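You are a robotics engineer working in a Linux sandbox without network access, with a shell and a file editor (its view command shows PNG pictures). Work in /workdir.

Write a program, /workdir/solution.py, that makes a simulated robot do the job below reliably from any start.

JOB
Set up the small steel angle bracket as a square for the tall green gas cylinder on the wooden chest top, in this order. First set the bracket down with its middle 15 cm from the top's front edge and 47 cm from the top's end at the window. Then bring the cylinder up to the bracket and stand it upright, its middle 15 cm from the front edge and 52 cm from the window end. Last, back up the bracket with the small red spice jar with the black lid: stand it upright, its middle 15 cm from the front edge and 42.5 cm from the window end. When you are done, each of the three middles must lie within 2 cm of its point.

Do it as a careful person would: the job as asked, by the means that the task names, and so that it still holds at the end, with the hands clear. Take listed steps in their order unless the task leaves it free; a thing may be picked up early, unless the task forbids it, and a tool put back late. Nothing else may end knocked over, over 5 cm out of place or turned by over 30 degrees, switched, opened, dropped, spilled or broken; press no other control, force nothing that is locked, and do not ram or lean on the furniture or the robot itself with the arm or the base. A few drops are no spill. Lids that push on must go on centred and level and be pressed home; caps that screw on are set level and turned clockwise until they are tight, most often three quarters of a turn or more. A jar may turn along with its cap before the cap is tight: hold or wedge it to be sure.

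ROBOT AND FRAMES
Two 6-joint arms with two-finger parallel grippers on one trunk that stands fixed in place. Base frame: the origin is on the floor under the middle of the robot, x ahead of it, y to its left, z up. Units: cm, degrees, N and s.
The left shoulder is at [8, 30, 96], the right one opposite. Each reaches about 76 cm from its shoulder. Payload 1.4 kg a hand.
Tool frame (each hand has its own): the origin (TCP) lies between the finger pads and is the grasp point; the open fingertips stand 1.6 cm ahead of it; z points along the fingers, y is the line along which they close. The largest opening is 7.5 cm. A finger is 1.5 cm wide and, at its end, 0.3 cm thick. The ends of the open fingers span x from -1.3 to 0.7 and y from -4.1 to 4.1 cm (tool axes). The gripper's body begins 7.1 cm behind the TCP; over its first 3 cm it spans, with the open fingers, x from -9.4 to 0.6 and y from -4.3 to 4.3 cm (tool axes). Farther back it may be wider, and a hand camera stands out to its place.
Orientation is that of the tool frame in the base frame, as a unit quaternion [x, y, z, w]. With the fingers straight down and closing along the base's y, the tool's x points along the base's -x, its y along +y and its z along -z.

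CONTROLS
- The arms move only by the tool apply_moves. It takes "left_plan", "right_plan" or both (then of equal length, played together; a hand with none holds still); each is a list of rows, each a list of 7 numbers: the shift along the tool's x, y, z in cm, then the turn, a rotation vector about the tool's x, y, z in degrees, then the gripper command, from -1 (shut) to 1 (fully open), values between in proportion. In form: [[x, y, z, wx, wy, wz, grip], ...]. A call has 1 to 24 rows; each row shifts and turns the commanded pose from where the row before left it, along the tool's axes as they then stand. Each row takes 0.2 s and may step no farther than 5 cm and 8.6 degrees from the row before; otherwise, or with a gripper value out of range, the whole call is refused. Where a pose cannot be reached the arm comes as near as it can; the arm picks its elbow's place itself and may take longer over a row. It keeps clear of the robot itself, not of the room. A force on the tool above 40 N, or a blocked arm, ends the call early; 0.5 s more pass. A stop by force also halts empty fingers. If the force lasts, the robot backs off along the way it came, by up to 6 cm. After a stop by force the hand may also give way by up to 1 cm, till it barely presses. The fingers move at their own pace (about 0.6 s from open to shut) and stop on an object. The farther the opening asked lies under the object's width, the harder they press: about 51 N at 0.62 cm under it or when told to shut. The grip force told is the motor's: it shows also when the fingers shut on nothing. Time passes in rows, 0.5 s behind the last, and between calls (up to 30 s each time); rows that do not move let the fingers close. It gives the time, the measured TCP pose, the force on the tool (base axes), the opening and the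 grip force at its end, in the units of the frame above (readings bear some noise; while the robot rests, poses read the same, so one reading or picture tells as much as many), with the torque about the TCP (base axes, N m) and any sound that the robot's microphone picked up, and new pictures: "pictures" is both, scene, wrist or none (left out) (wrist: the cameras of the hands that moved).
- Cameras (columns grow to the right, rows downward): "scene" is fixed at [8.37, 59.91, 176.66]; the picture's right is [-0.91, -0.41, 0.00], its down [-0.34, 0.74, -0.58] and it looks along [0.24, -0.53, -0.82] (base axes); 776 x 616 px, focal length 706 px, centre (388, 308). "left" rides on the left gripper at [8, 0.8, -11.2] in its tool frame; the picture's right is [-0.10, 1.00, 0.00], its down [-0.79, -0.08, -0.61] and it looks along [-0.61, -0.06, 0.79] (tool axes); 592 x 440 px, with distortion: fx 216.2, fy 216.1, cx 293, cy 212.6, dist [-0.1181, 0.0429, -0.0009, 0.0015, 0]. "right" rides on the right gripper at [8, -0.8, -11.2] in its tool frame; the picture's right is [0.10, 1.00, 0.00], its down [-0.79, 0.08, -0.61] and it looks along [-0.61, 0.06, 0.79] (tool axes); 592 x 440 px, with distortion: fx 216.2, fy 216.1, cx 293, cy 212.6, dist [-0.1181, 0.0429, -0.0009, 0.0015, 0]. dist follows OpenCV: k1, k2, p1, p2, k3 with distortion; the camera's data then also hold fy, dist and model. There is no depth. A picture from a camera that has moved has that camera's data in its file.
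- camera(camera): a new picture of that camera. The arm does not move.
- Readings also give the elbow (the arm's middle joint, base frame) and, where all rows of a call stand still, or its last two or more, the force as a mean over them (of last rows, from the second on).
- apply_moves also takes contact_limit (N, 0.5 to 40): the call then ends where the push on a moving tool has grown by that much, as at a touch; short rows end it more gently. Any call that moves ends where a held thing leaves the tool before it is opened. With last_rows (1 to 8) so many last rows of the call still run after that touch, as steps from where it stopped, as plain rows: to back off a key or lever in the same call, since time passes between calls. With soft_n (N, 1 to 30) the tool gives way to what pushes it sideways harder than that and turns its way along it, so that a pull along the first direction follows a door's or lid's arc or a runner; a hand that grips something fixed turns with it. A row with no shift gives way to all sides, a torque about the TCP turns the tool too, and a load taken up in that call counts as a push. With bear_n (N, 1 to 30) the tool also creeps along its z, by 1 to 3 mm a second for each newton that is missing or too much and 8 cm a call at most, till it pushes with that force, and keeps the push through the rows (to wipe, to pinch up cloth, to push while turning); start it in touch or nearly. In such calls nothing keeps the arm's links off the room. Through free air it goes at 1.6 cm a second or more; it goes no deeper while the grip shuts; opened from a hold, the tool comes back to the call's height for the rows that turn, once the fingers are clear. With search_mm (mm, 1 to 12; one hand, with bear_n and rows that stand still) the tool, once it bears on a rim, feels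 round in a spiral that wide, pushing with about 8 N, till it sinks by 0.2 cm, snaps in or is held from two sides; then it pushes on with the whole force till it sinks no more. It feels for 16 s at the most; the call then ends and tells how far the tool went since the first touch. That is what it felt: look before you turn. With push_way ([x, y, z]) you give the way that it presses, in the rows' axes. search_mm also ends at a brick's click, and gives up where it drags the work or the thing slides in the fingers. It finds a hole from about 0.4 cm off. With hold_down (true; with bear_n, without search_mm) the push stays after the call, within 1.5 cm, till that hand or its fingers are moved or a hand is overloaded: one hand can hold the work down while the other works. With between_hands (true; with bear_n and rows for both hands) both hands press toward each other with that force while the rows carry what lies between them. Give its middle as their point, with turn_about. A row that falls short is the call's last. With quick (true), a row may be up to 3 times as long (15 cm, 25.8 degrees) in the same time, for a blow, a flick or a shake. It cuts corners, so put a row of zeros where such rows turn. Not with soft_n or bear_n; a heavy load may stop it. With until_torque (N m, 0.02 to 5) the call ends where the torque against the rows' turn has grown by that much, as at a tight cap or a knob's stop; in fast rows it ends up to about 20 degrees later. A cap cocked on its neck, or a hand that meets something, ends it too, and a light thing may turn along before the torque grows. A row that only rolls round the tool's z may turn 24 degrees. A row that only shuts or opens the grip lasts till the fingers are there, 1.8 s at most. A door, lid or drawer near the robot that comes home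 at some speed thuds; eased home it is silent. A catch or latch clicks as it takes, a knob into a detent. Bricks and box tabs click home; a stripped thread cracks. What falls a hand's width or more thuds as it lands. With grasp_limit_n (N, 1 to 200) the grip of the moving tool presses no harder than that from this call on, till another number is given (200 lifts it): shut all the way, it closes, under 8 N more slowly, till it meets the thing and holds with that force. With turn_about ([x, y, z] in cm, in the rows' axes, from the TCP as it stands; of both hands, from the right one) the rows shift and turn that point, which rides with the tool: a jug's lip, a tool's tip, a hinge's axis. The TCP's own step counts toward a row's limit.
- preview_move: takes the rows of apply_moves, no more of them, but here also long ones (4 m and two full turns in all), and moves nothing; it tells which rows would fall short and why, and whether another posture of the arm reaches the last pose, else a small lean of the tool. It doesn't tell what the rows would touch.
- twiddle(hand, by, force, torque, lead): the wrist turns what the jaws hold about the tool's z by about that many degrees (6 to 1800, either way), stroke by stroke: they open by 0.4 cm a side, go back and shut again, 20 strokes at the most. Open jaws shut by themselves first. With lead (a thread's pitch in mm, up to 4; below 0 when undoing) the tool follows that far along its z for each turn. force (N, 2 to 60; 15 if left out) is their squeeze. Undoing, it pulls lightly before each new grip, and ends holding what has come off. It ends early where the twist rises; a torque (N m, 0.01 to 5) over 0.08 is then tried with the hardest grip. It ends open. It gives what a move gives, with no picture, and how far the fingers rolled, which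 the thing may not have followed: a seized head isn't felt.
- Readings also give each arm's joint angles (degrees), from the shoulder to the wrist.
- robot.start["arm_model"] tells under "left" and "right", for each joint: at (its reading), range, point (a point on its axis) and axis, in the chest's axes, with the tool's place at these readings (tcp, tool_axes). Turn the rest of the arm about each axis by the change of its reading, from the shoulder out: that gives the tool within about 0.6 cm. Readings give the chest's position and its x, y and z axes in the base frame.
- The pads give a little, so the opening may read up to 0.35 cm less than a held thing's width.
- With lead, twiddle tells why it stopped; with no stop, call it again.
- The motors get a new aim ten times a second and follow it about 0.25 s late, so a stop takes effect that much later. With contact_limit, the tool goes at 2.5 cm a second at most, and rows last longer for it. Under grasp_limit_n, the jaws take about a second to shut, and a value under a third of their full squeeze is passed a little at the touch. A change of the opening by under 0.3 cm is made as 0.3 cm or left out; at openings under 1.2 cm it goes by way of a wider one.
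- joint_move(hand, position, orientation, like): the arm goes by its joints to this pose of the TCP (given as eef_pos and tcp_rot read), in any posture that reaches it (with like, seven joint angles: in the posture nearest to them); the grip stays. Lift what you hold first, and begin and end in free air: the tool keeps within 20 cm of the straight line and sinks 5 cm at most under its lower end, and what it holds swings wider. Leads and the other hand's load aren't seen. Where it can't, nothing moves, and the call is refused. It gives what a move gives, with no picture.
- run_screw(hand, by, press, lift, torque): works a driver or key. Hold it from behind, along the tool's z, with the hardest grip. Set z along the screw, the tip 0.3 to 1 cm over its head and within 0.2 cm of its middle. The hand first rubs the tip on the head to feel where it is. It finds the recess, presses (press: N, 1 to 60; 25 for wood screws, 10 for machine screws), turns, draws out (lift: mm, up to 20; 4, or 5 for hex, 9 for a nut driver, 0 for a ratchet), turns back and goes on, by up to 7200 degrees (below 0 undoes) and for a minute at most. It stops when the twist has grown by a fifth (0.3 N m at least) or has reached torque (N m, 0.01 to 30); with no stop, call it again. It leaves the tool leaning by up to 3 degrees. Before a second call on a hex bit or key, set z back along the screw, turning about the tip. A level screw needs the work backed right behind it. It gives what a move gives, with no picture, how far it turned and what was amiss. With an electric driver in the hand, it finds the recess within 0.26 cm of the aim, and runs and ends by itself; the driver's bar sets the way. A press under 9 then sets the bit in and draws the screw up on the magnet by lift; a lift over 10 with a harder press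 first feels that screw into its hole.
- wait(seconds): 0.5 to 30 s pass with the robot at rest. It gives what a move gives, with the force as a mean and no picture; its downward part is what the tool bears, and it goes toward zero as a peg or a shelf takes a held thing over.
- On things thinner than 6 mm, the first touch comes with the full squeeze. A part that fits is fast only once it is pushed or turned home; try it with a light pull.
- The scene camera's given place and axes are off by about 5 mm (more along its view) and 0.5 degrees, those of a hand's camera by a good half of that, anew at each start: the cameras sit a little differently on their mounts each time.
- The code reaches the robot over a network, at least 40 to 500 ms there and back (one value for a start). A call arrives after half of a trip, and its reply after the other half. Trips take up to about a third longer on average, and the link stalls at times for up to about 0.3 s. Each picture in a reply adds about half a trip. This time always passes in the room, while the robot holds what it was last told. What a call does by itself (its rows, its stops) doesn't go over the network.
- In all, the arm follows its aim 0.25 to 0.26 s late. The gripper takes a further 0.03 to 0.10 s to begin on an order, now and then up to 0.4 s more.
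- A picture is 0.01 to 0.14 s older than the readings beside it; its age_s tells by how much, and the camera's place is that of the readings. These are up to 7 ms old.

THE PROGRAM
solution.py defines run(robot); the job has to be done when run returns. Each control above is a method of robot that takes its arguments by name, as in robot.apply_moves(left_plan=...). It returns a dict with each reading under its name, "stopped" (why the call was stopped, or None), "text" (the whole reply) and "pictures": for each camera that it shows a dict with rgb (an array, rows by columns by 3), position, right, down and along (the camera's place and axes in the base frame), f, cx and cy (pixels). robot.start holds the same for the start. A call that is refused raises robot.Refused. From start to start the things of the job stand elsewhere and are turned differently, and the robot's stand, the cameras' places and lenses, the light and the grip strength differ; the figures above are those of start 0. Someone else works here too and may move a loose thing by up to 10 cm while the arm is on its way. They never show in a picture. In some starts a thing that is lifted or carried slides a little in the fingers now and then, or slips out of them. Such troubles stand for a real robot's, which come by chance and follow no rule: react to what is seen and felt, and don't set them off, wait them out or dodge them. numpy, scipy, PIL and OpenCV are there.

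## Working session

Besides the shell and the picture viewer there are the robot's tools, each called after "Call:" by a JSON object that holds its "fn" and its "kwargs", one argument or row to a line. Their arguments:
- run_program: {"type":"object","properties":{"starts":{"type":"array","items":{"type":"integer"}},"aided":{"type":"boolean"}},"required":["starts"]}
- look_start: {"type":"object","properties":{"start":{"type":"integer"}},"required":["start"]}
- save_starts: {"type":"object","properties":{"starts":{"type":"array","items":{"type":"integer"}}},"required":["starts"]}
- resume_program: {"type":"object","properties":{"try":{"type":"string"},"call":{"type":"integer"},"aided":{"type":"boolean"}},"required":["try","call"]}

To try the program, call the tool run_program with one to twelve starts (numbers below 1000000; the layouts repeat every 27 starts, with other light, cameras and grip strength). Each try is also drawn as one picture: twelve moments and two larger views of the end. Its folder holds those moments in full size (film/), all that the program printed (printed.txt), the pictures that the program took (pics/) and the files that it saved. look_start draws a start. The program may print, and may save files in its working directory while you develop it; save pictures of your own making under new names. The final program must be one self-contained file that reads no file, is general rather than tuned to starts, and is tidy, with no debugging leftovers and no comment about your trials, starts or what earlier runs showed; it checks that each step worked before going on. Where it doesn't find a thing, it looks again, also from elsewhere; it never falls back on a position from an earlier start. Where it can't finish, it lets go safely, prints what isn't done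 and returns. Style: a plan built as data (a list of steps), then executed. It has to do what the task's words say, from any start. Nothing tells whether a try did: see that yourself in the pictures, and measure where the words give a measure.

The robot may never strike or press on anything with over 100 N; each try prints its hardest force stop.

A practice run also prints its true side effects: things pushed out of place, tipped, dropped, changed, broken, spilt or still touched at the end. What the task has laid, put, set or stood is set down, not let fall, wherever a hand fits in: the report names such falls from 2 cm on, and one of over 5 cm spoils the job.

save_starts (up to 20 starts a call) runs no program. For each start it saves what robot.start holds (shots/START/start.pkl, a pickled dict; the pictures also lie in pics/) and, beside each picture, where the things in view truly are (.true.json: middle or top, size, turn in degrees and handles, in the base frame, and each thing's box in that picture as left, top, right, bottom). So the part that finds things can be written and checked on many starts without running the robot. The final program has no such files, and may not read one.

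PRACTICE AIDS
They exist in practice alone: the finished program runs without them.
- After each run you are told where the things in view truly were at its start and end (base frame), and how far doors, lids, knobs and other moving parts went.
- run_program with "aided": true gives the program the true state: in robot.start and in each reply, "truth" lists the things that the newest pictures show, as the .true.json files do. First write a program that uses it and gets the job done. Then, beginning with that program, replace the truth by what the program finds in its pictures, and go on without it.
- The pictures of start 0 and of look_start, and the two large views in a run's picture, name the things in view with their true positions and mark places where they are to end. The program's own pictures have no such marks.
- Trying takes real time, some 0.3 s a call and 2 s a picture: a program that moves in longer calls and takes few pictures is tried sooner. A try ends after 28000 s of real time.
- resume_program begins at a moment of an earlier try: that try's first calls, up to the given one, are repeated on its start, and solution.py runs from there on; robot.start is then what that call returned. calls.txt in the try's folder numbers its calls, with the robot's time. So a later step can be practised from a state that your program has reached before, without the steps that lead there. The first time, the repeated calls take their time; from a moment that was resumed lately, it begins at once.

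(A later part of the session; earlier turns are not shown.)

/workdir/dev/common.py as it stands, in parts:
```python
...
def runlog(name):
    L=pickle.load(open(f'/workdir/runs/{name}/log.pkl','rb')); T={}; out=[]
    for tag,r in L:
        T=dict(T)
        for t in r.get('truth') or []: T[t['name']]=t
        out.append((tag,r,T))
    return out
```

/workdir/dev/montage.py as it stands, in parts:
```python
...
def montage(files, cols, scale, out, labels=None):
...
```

Call:
{"fn": "run_program", "kwargs": {
  "starts": [0,2,9,14,17,24,34,38],
  "aided": true
}}

```text
start 0: the program ran to its end; ended at 25 s after 14 calls; force stops 0; side effects: none; picture: runs/004_start0/film.png
truly, at the start (base frame, cm): angle bracket middle [42.0, -10.2, 90.0], turned 90.0 degrees; canning chest top top [50.0, 0.0, 88.5], turned -90.0 degrees; soda gas cylinder middle [44.1, 12.8, 98.2], turned -96.0 degrees; paprika jar middle [44.7, -17.5, 92.2], turned -19.0 degrees; spare wooden knob middle [43.0, 29.8, 89.8], turned 90.0 degrees; right canning chest top drawer middle [43.3, -25.0, 69.3], slid to 0.0 (shut 0.0, open 17.5); left canning chest top drawer middle [43.3, 25.0, 69.3], slid to 0.0 (shut 0.0, open 17.5)
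truly, at the end (base frame, cm): angle bracket middle [42.0, -10.2, 90.0], turned 90.0 degrees; canning chest top top [50.0, 0.0, 88.5], turned -90.0 degrees; soda gas cylinder middle [44.1, 12.8, 98.2], turned -96.0 degrees; paprika jar middle [44.7, -17.5, 92.2], turned -19.0 degrees; spare wooden knob middle [43.0, 29.8, 89.8], turned 90.0 degrees; left canning chest top drawer middle [43.3, 25.0, 69.3], slid to 0.0 (shut 0.0, open 17.5); right canning chest top drawer middle [43.3, -25.0, 69.3], slid to 0.0 (shut 0.0, open 17.5)
truly, parts that move: right canning chest top drawer slides from 0 (shut) to 175 (open) mm: 0 at the start, 0 to 0 on the way, 0 at the end; left canning chest top drawer slides from 0 (shut) to 175 (open) mm: 0 at the start, 0 to 0 on the way, 0 at the end
up left t 1.4 p [26.47 30.02 97.16] err [-0.06  0.03 -0.4 ] rot [ 0.14  0.66 -0.33] F [1.6, -2.0, -0.4] w 7.5 0.0 None
up right t 1.4 p [ 25.92 -24.62  97.06] err [-0.08 -0.04 -0.39] rot [0.33 0.55 0.25] F [-1.3, -1.7, -4.2] w 7.5 0.1 None
park left t 2.8 p [ 20.37  30.   100.45] err [0.37 0.   0.45] rot [-0.14 -1.21  0.08] F [-0.7, 0.8, -0.4] w 7.5 0.0 None
park right t 2.8 p [ 20.31 -29.83 100.61] err [0.31 0.17 0.61] rot [-0.19 -0.96 -0.17] F [0.7, 3.6, 0.6] w 7.5 0.0 None
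half left t 4.5 p [ 19.91  30.01 100.12] err [-0.09  0.01  0.12] rot [ 0.   -0.27  0.  ] F [0.9, -1.0, 1.5] w 3.8 0.2 None
half right t 4.5 p [ 19.88 -30.    99.95] err [-0.12  0.   -0.05] rot [-0.3  -0.02 -0.2 ] F [0.9, 2.2, 2.2] w 3.8 0.0 None
shut left t 6.2 p [ 19.9   29.92 100.03] err [-0.1  -0.08  0.03] rot [0.08 0.09 0.14] F [-0.8, 2.2, 2.3] w 0.0 39.7 None
shut right t 6.2 p [ 19.89 -30.09  99.93] err [-0.11 -0.09 -0.07] rot [ 0.14  0.09 -0.08] F [0.2, 1.1, 0.6] w 0.0 39.3 None
br25_35_12 right t 8.5 p [ 35.39 -13.44 101.46] err [-0.37 -0.33 -0.37] rot [-0.17  0.43 -0.56] F [-3.3, -1.6, -3.3] w 7.48 0.0 None
br-10_35_9 right t 10.2 p [37.03 -9.09 99.56] err [0.11 0.21 0.19] rot [ 0.44 -0.31  0.89] F [-3.3, -4.0, -2.1] w 7.48 0.0 None
br50_30_9 right t 12.8 p [ 39.02 -13.43  99.8 ] err [-0.09  0.22  0.01] rot [-0.17  0.16 -0.31] F [1.1, 0.4, 0.9] w 7.48 0.0 None
goal right t 14.2 p [ 45.72  -6.26 100.42] err [-0.28 -0.26 -0.08] rot [0.14 0.38 0.4 ] F [-4.6, -3.6, -2.7] w 7.48 0.0 None
off right t 16.3 p [ 33.24 -18.94 106.53] err [0.54 0.56 0.33] rot [ 0.32 -0.86  0.06] F [1.5, 0.9, 2.8] w 7.48 0.2 None
jar right t 17.7 p [ 38.48 -19.33  99.32] err [-0.3  -0.24 -0.02] rot [-0.14  0.16 -0.61] F [-0.4, 0.5, 3.1] w 7.48 0.1 None
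park right t 20.0 p [ 20.19 -30.18  99.58] err [ 0.19 -0.18 -0.42] rot [-0.47  0.57 -0.01] F [0.0, 2.3, -2.3] w 7.48 0.1 None
cyl60_12 left t 22.1 p [ 32.62  17.06 101.44] err [-0.2   0.16 -0.06] rot [-0.5   0.87  0.62] F [-1.3, 0.2, 0.9] w 0.0 39.2 None
cyl65_8 left t 23.3 p [ 36.83  15.99 101.4 ] err [-0.02 -0.19 -0.1 ] rot [ 0.1  -0.05 -0.56] F [1.3, -1.2, 3.9] w 0.0 39.1 None
park2 left t 24.8 p [ 28.54  23.92 100.2 ] err [ 6.54 -6.08  1.2 ] rot [ -1.03  -7.12 -11.38] F [0.2, -2.5, -0.2] w 0.0 39.2 None
park2 right t 24.8 p [ 20.74 -30.09  99.81] err [-1.26 -0.09  0.81] rot [-0.25 12.66  0.26] F [-0.1, -0.5, 2.0] w 7.48 0.0 None

start 2: the program ran to its end; ended at 30 s after 14 calls; force stops 0; side effects: none; picture: runs/004_start2/film.png
truly, at the start (base frame, cm): angle bracket middle [42.0, -9.1, 90.0], turned -10.0 degrees; canning chest top top [50.0, 5.0, 88.5], turned -90.0 degrees; soda gas cylinder middle [44.9, 24.3, 98.2], turned -172.0 degrees; paprika jar middle [44.7, -15.5, 92.2], turned 163.0 degrees; spare wooden knob middle [40.7, 33.0, 89.8], turned 90.0 degrees; right canning chest top drawer middle [43.3, -20.0, 69.3], slid to 0.0 (shut 0.0, open 17.5); left canning chest top drawer middle [43.3, 30.0, 69.3], slid to 0.0 (shut 0.0, open 17.5)
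truly, at the end (base frame, cm): angle bracket middle [42.0, -9.1, 90.0], turned -10.0 degrees; canning chest top top [50.0, 5.0, 88.5], turned -90.0 degrees; soda gas cylinder middle [44.9, 24.3, 98.2], turned -172.0 degrees; paprika jar middle [44.7, -15.5, 92.2], turned 163.0 degrees; spare wooden knob middle [40.7, 33.0, 89.8], turned 90.0 degrees; left canning chest top drawer middle [43.3, 30.0, 69.3], slid to 0.0 (shut 0.0, open 17.5); right canning chest top drawer middle [43.3, -20.0, 69.3], slid to 0.0 (shut 0.0, open 17.5)
truly, parts that move: right canning chest top drawer slides from 0 (shut) to 175 (open) mm: 0 at the start, 0 to 0 on the way, 0 at the end; left canning chest top drawer slides from 0 (shut) to 175 (open) mm: 0 at the start, 0 to 0 on the way, 0 at the end
up left t 1.5 p [25.15 37.93 97.12] err [-0.11  0.13 -0.3 ] rot [0.09 0.55 0.35] F [-0.2, -1.3, -2.2] w 7.51 0.1 None
up right t 1.5 p [ 25.81 -24.63  97.1 ] err [-0.18 -0.03 -0.32] rot [0.21 0.55 0.24] F [-1.1, -0.6, -2.0] w 7.51 0.1 None
park left t 3.0 p [ 20.21  29.92 100.35] err [ 0.21 -0.08  0.35] rot [-0.26 -0.6  -0.78] F [0.5, 3.0, 1.3] w 7.51 0.0 None
park right t 3.0 p [ 20.33 -29.94 100.29] err [0.33 0.06 0.29] rot [-0.38 -0.6  -0.34] F [0.5, 2.0, 1.8] w 7.51 0.0 None
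half left t 5.2 p [19.97 30.01 99.99] err [-0.03  0.01 -0.01] rot [-0.2  -0.27  0.3 ] F [0.8, 1.9, 1.4] w 3.81 0.0 None
half right t 5.2 p [ 19.97 -30.09 100.06] err [-0.03 -0.09  0.06] rot [ 0.14 -0.6  -0.08] F [1.4, 1.2, 1.9] w 3.81 0.0 None
shut left t 7.2 p [19.97 29.99 99.96] err [-0.03 -0.01 -0.04] rot [ 0.36 -0.13 -0.02] F [-1.0, 1.3, -0.4] w 0.0 45.9 None
shut right t 7.2 p [ 19.93 -30.03  99.94] err [-0.07 -0.03 -0.06] rot [ 0.   -0.02  0.  ] F [-0.5, -1.6, 0.3] w 0.0 46.1 None
br25_35_12 right t 10.2 p [ 35.59 -12.04 101.5 ] err [-0.17 -0.03 -0.33] rot [-0.2   1.05 -0.54] F [-5.0, -4.5, -4.6] w 7.51 0.1 None
br-10_35_9 right t 12.2 p [36.81 -8.24 99.4 ] err [-0.11 -0.04  0.03] rot [ 0.82 -0.09  0.88] F [-1.3, -3.9, -1.4] w 7.51 0.0 None
br50_30_9 right t 15.0 p [ 39.05 -12.21  99.96] err [-0.06  0.34  0.17] rot [-0.71 -0.33 -0.4 ] F [-5.3, -1.8, -2.0] w 7.51 0.1 None
goal right t 17.0 p [ 45.77  -1.42 100.36] err [-0.23 -0.42 -0.14] rot [0.06 0.25 0.35] F [-6.5, -6.0, -3.7] w 7.51 0.1 None
off right t 19.7 p [ 33.22 -16.91 106.63] err [0.52 0.59 0.43] rot [ 0.34 -0.6   0.21] F [3.6, 1.2, 0.6] w 7.51 0.1 None
jar right t 21.3 p [ 38.32 -17.35  99.47] err [-0.46 -0.26  0.13] rot [-0.05 -0.09 -0.46] F [-0.7, -0.8, 3.1] w 7.51 0.1 None
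park right t 24.0 p [ 20.03 -30.17  99.54] err [ 0.03 -0.17 -0.46] rot [-0.58  0.82 -0.04] F [0.8, 2.8, -0.5] w 7.51 0.0 None
cyl60_12 left t 25.9 p [ 33.44  28.46 101.65] err [-0.18  0.06  0.15] rot [0.26 0.32 0.31] F [-0.6, -0.3, 1.9] w 0.0 46.0 None
cyl65_8 left t 27.3 p [ 37.58  27.77 101.55] err [-0.07  0.09  0.05] rot [-0.35 -0.25  0.3 ] F [-0.9, -0.1, 3.5] w 0.0 46.0 None
park2 left t 29.1 p [ 27.83  29.31 100.03] err [ 5.83 -0.69  1.03] rot [-1.04 -6.   -9.73] F [0.7, -1.0, -0.7] w 0.0 46.1 None
park2 right t 29.1 p [ 20.81 -30.02  99.72] err [-1.19 -0.02  0.72] rot [-0.15 13.17  0.06] F [-0.1, -1.4, 3.0] w 7.51 0.1 None

start 9: the program ran to its end; ended at 29 s after 14 calls; force stops 0; side effects: none; picture: runs/004_start9/film.png
truly, at the start (base frame, cm): angle bracket middle [41.4, -6.3, 90.0], turned -87.0 degrees; canning chest top top [50.0, 5.0, 88.5], turned -90.0 degrees; soda gas cylinder middle [45.9, 21.7, 98.2], turned 85.0 degrees; paprika jar middle [43.3, -12.5, 92.2], turned 102.0 degrees; spare wooden knob middle [44.8, 33.0, 89.8], turned 90.0 degrees; left canning chest top drawer middle [43.3, 30.0, 69.3], slid to 0.0 (shut 0.0, open 17.5); right canning chest top drawer middle [43.3, -20.0, 69.3], slid to 0.0 (shut 0.0, open 17.5)
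truly, at the end (base frame, cm): angle bracket middle [41.4, -6.3, 90.0], turned -87.0 degrees; canning chest top top [50.0, 5.0, 88.5], turned -90.0 degrees; soda gas cylinder middle [45.9, 21.7, 98.2], turned 85.0 degrees; paprika jar middle [37.5, -14.5, 92.2], turned 128.0 degrees; spare wooden knob middle [44.8, 33.0, 89.8], turned 90.0 degrees; left canning chest top drawer middle [43.3, 30.0, 69.3], slid to 0.0 (shut 0.0, open 17.5); right canning chest top drawer middle [43.3, -20.0, 69.3], slid to 0.0 (shut 0.0, open 17.5)
truly, parts that move: left canning chest top drawer slides from 0 (shut) to 175 (open) mm: 0 at the start, 0 to 0 on the way, 0 at the end; right canning chest top drawer slides from 0 (shut) to 175 (open) mm: 0 at the start, 0 to 0 on the way, 0 at the end
up left t 1.5 p [26.33 29.89 97.6 ] err [ 0.09 -0.08 -0.33] rot [-0.1   0.32 -0.24] F [-0.2, 0.7, -1.7] w 7.51 0.1 None
up right t 1.5 p [ 26.   -24.33  97.16] err [-0.14 -0.06 -0.43] rot [-0.13  0.89  0.22] F [0.0, -1.2, -2.2] w 7.51 0.1 None
park left t 3.0 p [ 20.24  30.01 100.42] err [0.24 0.01 0.42] rot [-0.12 -0.85  0.44] F [0.9, -0.1, 1.7] w 7.51 0.0 None
park right t 3.0 p [ 20.14 -29.85 100.38] err [0.14 0.15 0.38] rot [ 0.11 -0.96  0.03] F [1.3, 1.4, 1.8] w 7.51 0.1 None
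half left t 5.1 p [ 20.    30.04 100.09] err [0.   0.04 0.09] rot [ 0.14 -0.27 -0.08] F [1.2, 1.7, 1.4] w 3.81 0.1 None
half right t 5.1 p [ 19.98 -30.08 100.03] err [-0.02 -0.08  0.03] rot [ 0.12 -0.38 -0.44] F [0.0, 0.9, 1.6] w 3.81 0.0 None
shut left t 7.1 p [ 19.95  30.02 100.02] err [-0.05  0.02  0.02] rot [ 0.06 -0.13 -0.22] F [-0.5, 2.0, 0.8] w 0.0 39.8 None
shut right t 7.1 p [ 19.95 -30.02  99.93] err [-0.05 -0.02 -0.07] rot [ 0.   -0.02  0.  ] F [-0.5, 0.5, 0.7] w 0.0 39.4 None
br25_35_12 right t 9.8 p [ 34.9   -9.63 101.67] err [-0.26 -0.42 -0.16] rot [-0.23  0.68 -0.57] F [-2.7, -2.7, -3.8] w 7.47 0.1 None
br-10_35_9 right t 11.8 p [36.34 -5.02 99.45] err [0.02 0.38 0.08] rot [ 0.52 -0.21  0.67] F [-3.5, -7.2, -2.8] w 7.47 0.1 None
br50_30_9 right t 14.7 p [38.65 -9.61 99.82] err [0.14 0.14 0.03] rot [-0.44 -0.52 -0.08] F [-6.7, -3.3, -3.2] w 7.47 0.1 None
goal right t 16.5 p [ 45.8   -1.44 100.32] err [-0.2  -0.44 -0.18] rot [0.14 0.86 0.45] F [-2.2, -2.6, -1.8] w 7.47 0.0 None
off right t 19.3 p [ 25.77 -15.81 106.32] err [0.27 0.69 0.12] rot [ 0.04 -0.38 -0.29] F [2.2, 0.1, 3.7] w 7.47 0.1 None
jar right t 20.9 p [ 31.3  -16.17  99.48] err [-0.28 -0.08  0.14] rot [-0.21 -0.42 -0.03] F [-0.7, 2.2, 2.5] w 7.47 0.1 None
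park right t 23.2 p [ 20.26 -30.22  99.42] err [ 0.26 -0.22 -0.58] rot [-0.33  0.82 -0.09] F [0.6, 1.8, -4.5] w 7.47 0.0 None
cyl60_12 left t 25.3 p [ 34.29  26.   101.42] err [-0.33  0.2  -0.08] rot [-0.02  0.89  0.48] F [-0.3, -3.0, 2.7] w 0.0 39.3 None
cyl65_8 left t 26.8 p [ 38.54  25.02 101.34] err [-0.11 -0.06 -0.16] rot [-0.12 -0.37 -0.1 ] F [0.1, -1.4, 2.4] w 0.0 39.7 None
park2 left t 28.8 p [28.2  28.13 99.99] err [ 6.2  -1.87  0.99] rot [-0.97 -5.84 -9.31] F [0.7, 2.5, 0.1] w 0.0 39.1 None
park2 right t 28.8 p [ 20.72 -29.95  99.69] err [-1.28  0.05  0.69] rot [ 0.21 12.91  0.1 ] F [0.6, 0.3, 1.7] w 7.47 0.0 None

start 14: the program ran to its end; ended at 25 s after 14 calls; force stops 0; side effects: none; picture: runs/004_start14/film.png
truly, at the start (base frame, cm): angle bracket middle [39.8, -7.0, 90.0], turned 90.0 degrees; canning chest top top [50.0, 5.0, 88.5], turned -90.0 degrees; soda gas cylinder middle [44.8, 26.3, 98.2], turned -79.0 degrees; paprika jar middle [43.9, -17.6, 92.2], turned 84.0 degrees; spare wooden knob middle [40.8, 33.0, 89.8], turned 90.0 degrees; right canning chest top drawer middle [43.3, -20.0, 69.3], slid to 0.0 (shut 0.0, open 17.5); left canning chest top drawer middle [43.3, 30.0, 69.3], slid to 0.0 (shut 0.0, open 17.5)
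truly, at the end (base frame, cm): angle bracket middle [39.8, -7.0, 90.0], turned 90.0 degrees; canning chest top top [50.0, 5.0, 88.5], turned -90.0 degrees; soda gas cylinder middle [44.8, 26.3, 98.2], turned -79.0 degrees; paprika jar middle [43.9, -17.6, 92.2], turned 84.0 degrees; spare wooden knob middle [40.8, 33.0, 89.8], turned 90.0 degrees; left canning chest top drawer middle [43.3, 30.0, 69.3], slid to 0.0 (shut 0.0, open 17.5); right canning chest top drawer middle [43.3, -20.0, 69.3], slid to 0.0 (shut 0.0, open 17.5)
truly, parts that move: right canning chest top drawer slides from 0 (shut) to 175 (open) mm: 0 at the start, 0 to 0 on the way, 0 at the end; left canning chest top drawer slides from 0 (shut) to 175 (open) mm: 0 at the start, 0 to 0 on the way, 0 at the end
up left t 1.4 p [25.4  37.78 97.09] err [ 0.06 -0.02 -0.34] rot [0.23 0.55 0.02] F [-1.4, 0.6, -3.9] w 7.51 0.0 None
up right t 1.4 p [ 26.04 -24.18  97.09] err [ 0.03  0.2  -0.33] rot [0.33 0.43 0.25] F [0.4, -1.5, -1.0] w 7.51 0.0 None
park left t 2.8 p [ 20.14  29.88 100.5 ] err [ 0.14 -0.12  0.5 ] rot [-0.36 -0.74  0.02] F [0.7, 1.9, 0.0] w 7.51 0.1 None
park right t 2.8 p [ 20.28 -30.16 100.42] err [ 0.28 -0.16  0.42] rot [-0.19 -0.85 -0.17] F [1.0, 3.4, 0.4] w 7.51 0.0 None
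half left t 4.5 p [ 19.91  29.93 100.  ] err [-0.09 -0.07  0.  ] rot [-0.05 -0.02 -0.25] F [0.1, -1.2, 1.6] w 3.8 0.0 None
half right t 4.5 p [ 19.94 -29.99  99.91] err [-0.06  0.01 -0.09] rot [-0.11 -0.13 -0.03] F [0.0, -0.9, 0.7] w 3.8 0.0 None
shut left t 6.1 p [19.91 29.98 99.98] err [-0.09 -0.02 -0.02] rot [ 0.14 -0.02 -0.08] F [-0.1, -0.7, 1.1] w 0.0 40.9 None
shut right t 6.1 p [ 19.92 -29.94  99.87] err [-0.08  0.06 -0.13] rot [ 0.03  0.34 -0.11] F [-0.2, 0.7, -1.4] w 0.0 40.8 None
br25_35_12 right t 8.7 p [ 33.07 -10.4  101.83] err [-0.49 -0.49  0.  ] rot [-0.37  0.64 -0.5 ] F [-4.4, -5.5, -3.6] w 7.51 0.1 None
br-10_35_9 right t 10.6 p [34.8  -5.63 99.47] err [0.08 0.47 0.1 ] rot [ 0.75 -0.12  0.73] F [-3.2, -5.9, -4.4] w 7.51 0.0 None
br50_30_9 right t 13.1 p [ 36.89 -10.45  99.97] err [-0.02 -0.    0.18] rot [-0.1  -0.85 -0.3 ] F [-4.6, -1.4, -2.1] w 7.51 0.1 None
goal right t 14.8 p [ 45.84  -1.02 100.41] err [-0.16 -0.02 -0.09] rot [0.05 0.58 0.52] F [-6.0, -6.3, -4.5] w 7.51 0.1 None
off right t 17.1 p [ 32.41 -19.34 106.46] err [0.51 0.26 0.26] rot [ 0.23 -0.31 -0.46] F [2.9, 1.1, 5.2] w 7.51 0.0 None
jar right t 18.5 p [ 37.69 -19.33  99.38] err [-0.29 -0.14  0.04] rot [-0.32 -0.02 -0.44] F [0.1, 0.6, 0.8] w 7.51 0.1 None
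park right t 20.6 p [ 20.11 -30.34  99.55] err [ 0.11 -0.34 -0.45] rot [-0.48  0.57  0.46] F [-0.2, 2.1, -2.0] w 7.51 0.0 None
cyl60_12 left t 22.6 p [ 33.42  30.53 101.61] err [-0.1   0.13  0.11] rot [0.31 0.05 0.37] F [-1.4, -3.6, -1.1] w 0.0 40.8 None
cyl65_8 left t 23.6 p [ 37.5   29.77 101.29] err [-0.05  0.09 -0.21] rot [0.21 0.21 0.45] F [-1.6, 0.5, 1.5] w 0.0 40.6 None
park2 left t 25.1 p [ 27.61  30.03 100.23] err [5.61 0.03 1.23] rot [-1.22 -6.   -8.8 ] F [0.5, 3.3, 3.6] w 0.0 40.9 None
park2 right t 25.1 p [ 20.55 -30.03  99.67] err [-1.45 -0.03  0.67] rot [-0.09 12.91  0.46] F [0.0, -1.5, 1.8] w 7.51 0.0 None

start 17: the program ran to its end; ended at 27 s after 14 calls; force stops 0; side effects: none; picture: runs/004_start17/film.png
truly, at the start (base frame, cm): angle bracket middle [52.0, -12.4, 90.0], turned -115.0 degrees; canning chest top top [60.0, 0.0, 88.5], turned -90.0 degrees; soda gas cylinder middle [54.4, 14.4, 98.2], turned -85.0 degrees; paprika jar middle [53.8, -22.6, 92.2], turned -102.0 degrees; spare wooden knob middle [51.1, 28.0, 89.8], turned 90.0 degrees; right canning chest top drawer middle [53.3, -25.0, 69.3], slid to 0.0 (shut 0.0, open 17.5); left canning chest top drawer middle [53.3, 25.0, 69.3], slid to 0.0 (shut 0.0, open 17.5)
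truly, at the end (base frame, cm): angle bracket middle [52.0, -12.4, 90.0], turned -115.0 degrees; canning chest top top [60.0, 0.0, 88.5], turned -90.0 degrees; soda gas cylinder middle [54.4, 14.4, 98.2], turned -85.0 degrees; paprika jar middle [53.8, -22.6, 92.2], turned -102.0 degrees; spare wooden knob middle [51.1, 28.0, 89.8], turned 90.0 degrees; left canning chest top drawer middle [53.3, 25.0, 69.3], slid to 0.0 (shut 0.0, open 17.5)
truly, parts that move: right canning chest top drawer slides from 0 (shut) to 175 (open) mm: 0 at the start, 0 to 0 on the way, 0 at the end; left canning chest top drawer slides from 0 (shut) to 175 (open) mm: 0 at the start, 0 to 0 on the way, 0 at the end
up left t 1.4 p [35.2  30.07 97.77] err [-0.12 -0.02 -0.25] rot [-0.24  0.32  0.1 ] F [-2.2, 0.3, -2.3] w 7.49 0.0 None
up right t 1.4 p [ 35.5  -30.35  97.2 ] err [ 0.12 -0.03 -0.21] rot [-0.35 -0.02  0.09] F [2.3, 0.6, -0.2] w 7.49 0.0 None
park left t 3.1 p [ 20.44  30.06 100.41] err [0.44 0.06 0.41] rot [ 0.14 -0.85 -0.08] F [1.5, -2.1, 3.1] w 7.49 0.0 None
park right t 3.1 p [ 20.33 -29.98 100.47] err [0.33 0.02 0.47] rot [ 0.3  -0.85  0.2 ] F [-0.5, -4.1, -0.4] w 7.49 0.1 None
half left t 4.8 p [19.82 29.97 99.99] err [-0.18 -0.03 -0.01] rot [ 0.   -0.13  0.  ] F [0.6, 0.8, 2.3] w 3.81 0.1 None
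half right t 4.8 p [ 19.87 -29.92 100.  ] err [-0.13  0.08  0.  ] rot [ 0.17  0.2  -0.19] F [1.4, -2.6, 2.6] w 3.81 0.0 None
shut left t 6.5 p [19.83 30.   99.94] err [-0.17  0.   -0.06] rot [0.   0.09 0.  ] F [-0.8, -0.5, 0.1] w 0.0 45.3 None
shut right t 6.5 p [ 19.86 -30.01 100.  ] err [-0.14 -0.01  0.  ] rot [-0.14  0.2   0.08] F [0.7, 0.4, 2.0] w 0.0 45.5 None
br25_35_12 right t 9.2 p [ 45.17 -15.66 101.46] err [-0.59 -0.35 -0.37] rot [-0.17  1.06 -0.64] F [-6.9, -3.2, -3.6] w 7.49 0.1 None
br-10_35_9 right t 10.8 p [ 47.3  -11.47  99.53] err [0.38 0.03 0.16] rot [ 0.73 -0.81  0.99] F [-4.6, -4.6, -2.4] w 7.49 0.0 None
br50_30_9 right t 13.3 p [ 48.89 -15.48  99.74] err [-0.22  0.37 -0.05] rot [-0.52 -0.18 -0.87] F [-0.7, 0.0, -1.4] w 7.49 0.1 None
goal right t 14.9 p [ 55.76  -6.3  100.51] err [-0.24 -0.3   0.01] rot [-0.31  0.87  0.66] F [-11.5, -6.5, -5.8] w 7.49 0.0 None
off right t 17.2 p [ 42.43 -24.23 106.15] err [ 0.63  0.37 -0.05] rot [ 0.56 -1.2  -0.36] F [3.3, 1.5, 4.2] w 7.49 0.0 None
jar right t 18.4 p [ 47.24 -24.32  99.35] err [-0.64 -0.13  0.01] rot [-0.29  0.24 -0.04] F [1.0, 1.3, 1.6] w 7.49 0.1 None
park right t 21.2 p [ 20.38 -30.11  99.77] err [ 0.38 -0.11 -0.23] rot [0.16 0.2  0.28] F [-0.3, 2.2, 0.2] w 7.49 0.2 None
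cyl60_12 left t 23.6 p [ 42.81  18.79 100.87] err [-0.31  0.29 -0.63] rot [-0.04  0.99  0.32] F [-2.3, -0.2, -0.1] w 0.0 45.4 None
cyl65_8 left t 24.6 p [ 47.03  17.5  101.4 ] err [-0.12 -0.28 -0.1 ] rot [0.3  0.19 0.11] F [-6.9, -0.1, -2.6] w 0.0 45.7 None
park2 left t 27.1 p [ 28.18  27.35 100.02] err [ 6.18 -2.65  1.02] rot [-0.83 -4.61 -6.08] F [0.5, 2.1, -0.6] w 0.0 45.4 None
park2 right t 27.1 p [ 20.75 -30.05  99.7 ] err [-1.25 -0.05  0.7 ] rot [-0.15 13.17  0.31] F [-0.1, -1.7, 1.3] w 7.49 0.1 None

start 24: the program ran to its end; ended at 34 s after 14 calls; force stops 0; side effects: none; picture: runs/004_start24/film.png
truly, at the start (base frame, cm): angle bracket middle [53.5, -17.0, 90.0], turned 90.0 degrees; canning chest top top [60.0, -5.0, 88.5], turned -90.0 degrees; soda gas cylinder middle [60.5, 16.6, 98.2], turned 171.0 degrees; paprika jar middle [55.2, -27.3, 92.2], turned -61.0 degrees; spare wooden knob middle [54.5, 23.0, 89.8], turned 90.0 degrees; right canning chest top drawer middle [53.3, -30.0, 69.3], slid to 0.0 (shut 0.0, open 17.5); left canning chest top drawer middle [53.3, 20.0, 69.3], slid to 0.0 (shut 0.0, open 17.5)
truly, at the end (base frame, cm): angle bracket middle [53.5, -17.0, 90.0], turned 90.0 degrees; canning chest top top [60.0, -5.0, 88.5], turned -90.0 degrees; soda gas cylinder middle [60.5, 16.6, 98.2], turned 171.0 degrees; paprika jar middle [55.2, -27.3, 92.2], turned -61.0 degrees; spare wooden knob middle [54.5, 23.0, 89.8], turned 90.0 degrees; left canning chest top drawer middle [53.3, 20.0, 69.3], slid to 0.0 (shut 0.0, open 17.5); right canning chest top drawer middle [53.3, -30.0, 69.3], slid to 0.0 (shut 0.0, open 17.5)
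truly, parts that move: right canning chest top drawer slides from 0 (shut) to 175 (open) mm: 0 at the start, 0 to 0 on the way, 0 at the end; left canning chest top drawer slides from 0 (shut) to 175 (open) mm: 0 at the start, 0 to 0 on the way, 0 at the end
up left t 1.5 p [35.85 29.71 97.44] err [ 0.24 -0.04 -0.16] rot [-0.33 -0.38 -0.25] F [6.3, 1.1, 2.1] w 7.51 0.0 None
up right t 1.5 p [ 36.08 -30.4   97.32] err [ 0.15 -0.06 -0.22] rot [-0.33  0.43 -0.14] F [6.3, 0.3, 2.4] w 7.51 0.1 None
park left t 3.7 p [ 19.96  29.96 100.56] err [-0.04 -0.04  0.56] rot [ 0.25 -0.16 -0.05] F [0.1, 0.4, 0.3] w 7.51 0.1 None
park right t 3.7 p [ 20.13 -29.83 100.39] err [0.13 0.17 0.39] rot [ 0.35 -0.85  0.45] F [0.7, -3.8, 2.7] w 7.51 0.1 None
half left t 6.0 p [19.69 30.05 99.94] err [-0.31  0.05 -0.06] rot [0.3  0.34 0.2 ] F [0.0, -1.3, 2.7] w 3.8 0.1 None
half right t 6.0 p [ 19.92 -29.94  99.91] err [-0.08  0.06 -0.09] rot [ 0.14  0.09 -0.08] F [0.3, 0.0, -0.5] w 3.8 0.1 None
shut left t 8.1 p [19.94 30.06 99.89] err [-0.06  0.06 -0.11] rot [0.02 0.34 0.36] F [-1.4, -0.1, 1.3] w 0.0 45.6 None
shut right t 8.1 p [ 19.9  -30.08  99.93] err [-0.1  -0.08 -0.07] rot [ 0.03 -0.13 -0.11] F [0.9, 1.4, 1.5] w 0.0 46.5 None
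br25_35_12 right t 11.2 p [ 47.16 -20.46 101.62] err [-0.1  -0.55 -0.21] rot [-0.03 -0.25 -0.93] F [-7.2, -1.8, -4.1] w 7.51 0.0 None
br-10_35_9 right t 13.4 p [ 48.35 -15.93  99.33] err [-0.07  0.17 -0.04] rot [0.31 0.18 1.07] F [-8.7, -4.6, -4.2] w 7.51 0.1 None
br50_30_9 right t 16.3 p [ 50.44 -20.27  99.92] err [-0.17  0.18  0.13] rot [-0.41  0.21 -0.5 ] F [-10.4, -0.2, -4.0] w 7.51 0.1 None
goal right t 18.3 p [ 55.98 -11.26 100.38] err [-0.02 -0.26 -0.12] rot [0.02 0.05 0.6 ] F [-10.3, -4.1, -4.6] w 7.51 0.0 None
off right t 21.0 p [ 43.44 -28.81 106.04] err [ 0.24  0.49 -0.16] rot [-0.05  0.27 -0.55] F [4.1, 1.2, 2.9] w 7.51 0.2 None
jar right t 22.4 p [ 49.03 -28.94  99.84] err [-0.25 -0.05  0.5 ] rot [-0.07 -0.35 -0.35] F [-2.1, 0.7, 1.7] w 7.51 0.2 None
park right t 25.6 p [ 20.51 -30.33  99.88] err [ 0.51 -0.33 -0.12] rot [-0.02 -0.49  0.94] F [0.7, -0.9, 3.0] w 7.51 0.0 None
cyl60_12 left t 28.6 p [ 48.93  20.62 101.08] err [-0.29 -0.08 -0.42] rot [-0.35  0.63  0.05] F [-7.5, 1.4, -2.5] w 0.0 46.0 None
cyl65_8 left t 30.1 p [ 53.16  19.82 101.56] err [-0.09 -0.16  0.06] rot [ 0.04 -0.08 -0.03] F [-7.4, 0.3, -3.5] w 0.0 45.6 None
park2 left t 33.3 p [28.31 28.45 99.92] err [ 6.31 -1.55  0.92] rot [-0.4  -4.05 -5.12] F [0.6, -0.1, 2.5] w 0.0 45.9 None
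park2 right t 33.3 p [ 20.57 -30.31  99.47] err [-1.43 -0.31  0.47] rot [ 0.01 13.78  0.26] F [1.8, -1.1, 1.2] w 7.51 0.0 None

start 34: the program ran to its end; ended at 25 s after 14 calls; force stops 0; side effects: none; picture: runs/004_start34/film.png
truly, at the start (base frame, cm): angle bracket middle [39.8, -17.1, 90.0], turned -140.0 degrees; canning chest top top [50.0, -5.0, 88.5], turned -90.0 degrees; soda gas cylinder middle [43.6, 18.0, 98.2], turned 95.0 degrees; paprika jar middle [45.2, -26.3, 92.2], turned 81.0 degrees; spare wooden knob middle [43.0, 25.0, 89.8], turned 90.0 degrees; right canning chest top drawer middle [43.3, -30.0, 69.3], slid to 0.0 (shut 0.0, open 17.5); left canning chest top drawer middle [43.3, 20.0, 69.3], slid to 0.0 (shut 0.0, open 17.5)
truly, at the end (base frame, cm): angle bracket middle [39.8, -17.1, 90.0], turned -140.0 degrees; canning chest top top [50.0, -5.0, 88.5], turned -90.0 degrees; soda gas cylinder middle [43.6, 18.0, 98.2], turned 95.0 degrees; paprika jar middle [45.2, -26.3, 92.2], turned 81.0 degrees; spare wooden knob middle [43.0, 25.0, 89.8], turned 90.0 degrees; left canning chest top drawer middle [43.3, 20.0, 69.3], slid to 0.0 (shut 0.0, open 17.5); right canning chest top drawer middle [43.3, -30.0, 69.3], slid to 0.0 (shut 0.0, open 17.5)
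truly, parts that move: right canning chest top drawer slides from 0 (shut) to 175 (open) mm: 0 at the start, 0 to 0 on the way, 0 at the end; left canning chest top drawer slides from 0 (shut) to 175 (open) mm: 0 at the start, 0 to 0 on the way, 0 at the end
up left t 1.4 p [24.94 37.74 97.2 ] err [-0.2  -0.06 -0.26] rot [-0.14  0.43  0.33] F [1.6, 0.1, -0.6] w 7.5 0.1 None
up right t 1.4 p [ 26.08 -24.54  97.17] err [ 0.09  0.09 -0.25] rot [0.21 0.78 0.24] F [2.0, -0.6, -1.2] w 7.5 0.2 None
park left t 2.9 p [ 20.49  29.88 100.33] err [ 0.49 -0.12  0.33] rot [ 0.15 -0.85 -0.55] F [0.7, 2.4, 2.6] w 7.5 0.0 None
park right t 2.9 p [ 20.22 -30.09 100.47] err [ 0.22 -0.09  0.47] rot [-0.19 -1.21 -0.17] F [0.7, 2.0, 1.4] w 7.5 0.1 None
half left t 4.7 p [19.89 30.09 99.93] err [-0.11  0.09 -0.07] rot [ 0.05 -0.38  0.25] F [0.1, -1.2, 0.5] w 3.81 0.0 None
half right t 4.7 p [ 19.95 -30.06 100.  ] err [-0.05 -0.06  0.  ] rot [ 0.06 -0.38 -0.22] F [0.6, 0.9, 1.4] w 3.81 0.1 None
shut left t 6.4 p [19.88 30.08 99.77] err [-0.12  0.08 -0.23] rot [0.02 0.45 0.36] F [0.0, -1.1, -1.8] w 0.0 39.7 None
shut right t 6.4 p [ 19.92 -29.93  99.88] err [-0.08  0.07 -0.12] rot [-0.03  0.2   0.11] F [0.6, -1.3, -0.1] w 0.0 40.1 None
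br25_35_12 right t 8.3 p [ 32.98 -20.46 101.24] err [-0.58 -0.45 -0.59] rot [-0.22  1.16 -0.53] F [-3.5, -2.2, -3.4] w 7.5 0.2 None
br-10_35_9 right t 10.0 p [ 34.97 -15.77  99.62] err [0.25 0.43 0.25] rot [ 0.6  -0.58  0.7 ] F [-2.0, -3.1, -2.3] w 7.5 0.0 None
br50_30_9 right t 12.5 p [ 36.85 -20.48  99.7 ] err [-0.06  0.07 -0.09] rot [-0.29 -0.17 -0.25] F [-5.5, 0.6, -3.3] w 7.5 0.0 None
goal right t 14.2 p [ 45.66 -11.34 100.54] err [-0.34 -0.34  0.04] rot [-0.12  0.54  0.34] F [-5.9, -3.2, -3.0] w 7.5 0.1 None
off right t 16.5 p [ 33.57 -27.7  106.5 ] err [0.37 0.6  0.3 ] rot [ 0.24 -0.72 -0.35] F [2.5, 2.7, 3.4] w 7.5 0.0 None
jar right t 17.9 p [ 39.15 -27.94  99.44] err [-0.13 -0.05  0.1 ] rot [0.05 0.39 0.01] F [-0.4, 2.3, 2.7] w 7.5 0.0 None
park right t 20.1 p [ 20.18 -30.18  99.34] err [ 0.18 -0.18 -0.66] rot [ 0.15 -0.13  0.75] F [-0.1, -2.7, 0.2] w 7.5 0.1 None
cyl60_12 left t 21.9 p [ 32.14  22.37 102.02] err [-0.18  0.27  0.52] rot [-0.35  0.27 -0.04] F [-0.4, 0.7, 2.1] w 0.0 39.8 None
cyl65_8 left t 23.0 p [ 36.29  21.26 101.45] err [-0.06 -0.12 -0.05] rot [ 0.18  0.25 -0.14] F [-1.8, -1.7, 0.1] w 0.0 40.2 None
park2 left t 24.4 p [ 29.65  25.49 100.32] err [ 7.65 -4.51  1.32] rot [ -1.07  -8.25 -12.93] F [1.8, 0.9, 0.8] w 0.0 40.2 None
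park2 right t 24.4 p [ 20.75 -30.16  99.61] err [-1.25 -0.16  0.61] rot [-0.2  13.28  0.16] F [1.3, -2.5, 2.2] w 7.5 0.0 None

start 38: the program ran to its end; ended at 25 s after 14 calls; force stops 0; side effects: none; picture: runs/004_start38/film.png
truly, at the start (base frame, cm): angle bracket middle [39.4, -9.7, 90.0], turned -12.0 degrees; canning chest top top [50.0, 5.0, 88.5], turned -90.0 degrees; soda gas cylinder middle [44.8, 26.6, 98.2], turned 89.0 degrees; paprika jar middle [42.8, -16.0, 92.2], turned 90.0 degrees; spare wooden knob middle [40.8, 33.0, 89.8], turned 90.0 degrees; right canning chest top drawer middle [43.3, -20.0, 69.3], slid to 0.0 (shut 0.0, open 17.5); left canning chest top drawer middle [43.3, 30.0, 69.3], slid to 0.0 (shut 0.0, open 17.5)
truly, at the end (base frame, cm): angle bracket middle [39.4, -9.7, 90.0], turned -12.0 degrees; canning chest top top [50.0, 5.0, 88.5], turned -90.0 degrees; soda gas cylinder middle [44.8, 26.6, 98.2], turned 89.0 degrees; paprika jar middle [42.8, -16.0, 92.2], turned 90.0 degrees; spare wooden knob middle [40.8, 33.0, 89.8], turned 90.0 degrees; left canning chest top drawer middle [43.3, 30.0, 69.3], slid to 0.0 (shut 0.0, open 17.5); right canning chest top drawer middle [43.3, -20.0, 69.3], slid to 0.0 (shut 0.0, open 17.5); first loggia window handle middle [-0.7, -48.8, 131.7], turned to 0.0 degrees (shut 0.0, open 88.0)
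truly, parts that move: right canning chest top drawer slides from 0 (shut) to 175 (open) mm: 0 at the start, 0 to 0 on the way, 0 at the end; left canning chest top drawer slides from 0 (shut) to 175 (open) mm: 0 at the start, 0 to 0 on the way, 0 at the end; first loggia window handle turns from 0 (shut) to 88 (open) degrees: 0 at the start, 0 to 0 on the way, 0 at the end
up left t 1.4 p [25.18 37.8  97.08] err [-0.01  0.02 -0.3 ] rot [0.23 0.66 0.02] F [1.5, -0.9, -1.6] w 7.5 0.0 None
up right t 1.4 p [ 25.77 -24.63  96.99] err [-0.16  0.01 -0.42] rot [0.21 0.55 0.24] F [-1.4, -0.1, -3.0] w 7.5 0.1 None
park left t 2.8 p [ 20.31  30.01 100.52] err [0.31 0.01 0.52] rot [-0.18 -1.43 -0.64] F [1.2, 3.4, 0.6] w 7.5 0.0 None
park right t 2.8 p [ 20.44 -29.95 100.58] err [0.44 0.05 0.58] rot [-0.38 -1.1  -0.34] F [1.3, 2.7, 2.1] w 7.5 0.0 None
half left t 4.5 p [ 19.89  29.98 100.06] err [-0.11 -0.02  0.06] rot [-0.15 -0.16  0.55] F [-0.6, 1.6, 1.2] w 3.8 0.0 None
half right t 4.5 p [ 19.87 -30.   100.02] err [-0.13  0.    0.02] rot [ 0.06 -0.02 -0.22] F [1.3, -0.2, 2.2] w 3.8 0.0 None
shut left t 6.2 p [19.87 30.04 99.96] err [-0.13  0.04 -0.04] rot [0.08 0.34 0.14] F [0.5, 0.3, 0.5] w 0.0 44.4 None
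shut right t 6.2 p [ 19.86 -30.02  99.98] err [-0.14 -0.02 -0.02] rot [0.27 0.09 0.31] F [0.2, -1.0, 1.5] w 0.0 43.9 None
br25_35_12 right t 8.5 p [ 32.83 -12.96 101.24] err [-0.33 -0.35 -0.59] rot [-0.53  0.87 -0.89] F [-3.4, -3.4, -3.5] w 7.48 0.2 None
br-10_35_9 right t 10.2 p [34.49 -8.62 99.64] err [0.17 0.18 0.27] rot [ 0.79 -0.56  1.25] F [-3.1, -5.3, -2.5] w 7.48 0.0 None
br50_30_9 right t 12.6 p [ 36.39 -12.94  99.81] err [-0.12  0.21  0.02] rot [-0.29 -0.23 -0.68] F [-5.1, -1.1, -3.1] w 7.48 0.1 None
goal right t 14.5 p [ 45.84  -1.33 100.55] err [-0.16 -0.33  0.05] rot [-0.01  0.67  0.64] F [-6.1, -5.0, -2.6] w 7.48 0.0 None
off right t 16.8 p [ 31.22 -17.15 106.44] err [0.42 0.85 0.24] rot [ 0.68 -0.82  0.1 ] F [1.6, 1.8, 2.5] w 7.48 0.0 None
jar right t 18.2 p [ 36.52 -18.03  99.3 ] err [-0.36 -0.44 -0.04] rot [-0.29 -0.28 -0.7 ] F [-1.7, 1.2, 3.4] w 7.48 0.1 None
park right t 20.3 p [ 20.05 -30.12  99.59] err [ 0.05 -0.12 -0.41] rot [-0.64  1.18  0.18] F [0.9, 3.5, -2.7] w 7.48 0.1 None
cyl60_12 left t 22.1 p [ 33.23  30.64 101.4 ] err [-0.29 -0.06 -0.1 ] rot [-0.13  0.49  0.32] F [-1.7, -1.2, -0.8] w 0.0 43.6 None
cyl65_8 left t 23.2 p [ 37.48  30.17 101.37] err [-0.07  0.19 -0.13] rot [0.58 0.13 0.29] F [-3.6, -0.4, -0.5] w 0.0 44.1 None
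park2 left t 24.8 p [ 27.62  29.99 100.07] err [ 5.62 -0.01  1.07] rot [-0.97 -6.1  -9.06] F [1.6, 4.7, 3.3] w 0.0 43.5 None
park2 right t 24.8 p [ 20.7  -30.15  99.82] err [-1.3  -0.15  0.82] rot [-0.31 12.8  -0.15] F [0.1, -0.1, 1.2] w 7.48 0.1 None
```

```bash
cd /workdir/dev; python3 -c "
from common import *; from montage import *
S=[0,2,9,14,17,24,34,38]
print(runlog('004_start0')[-1][1]['text'].split('elbow')[-1])
montage([f'../runs/004_start{s}/pics/002_scene.png' for s in S],4,0.62,'/tmp/m1.png',S)
L=runlog('004_start17')
ims=[L[i][1]['pictures'][c]['rgb'][130:,100:500,::-1] for c in ('right','left') for i in (2,3,4)]
ims=[np.uint8(255*(im/255.)**0.6) for im in ims]
montage(ims,3,1.6,'/tmp/m2.png')
"
```

```text
: [-13.39, -29.8, 111.41]
right hand out of reach, approached as far as the arm can: row 4 (row 4: the arm would meet the robot's body; short by 0.3 cm and 3.0 degrees)
left joints allow a turn about the tool's z of: [130.0, -120.0]
right joints allow a turn about the tool's z of: [110.0, -110.0]
chest position: [-0.01, 0.01, 96.01]
chest axes: [[1.0, 0.0, 0.0], [0.0, 1.0, 0.0], [0.0, 0.0, 1.0]]
```

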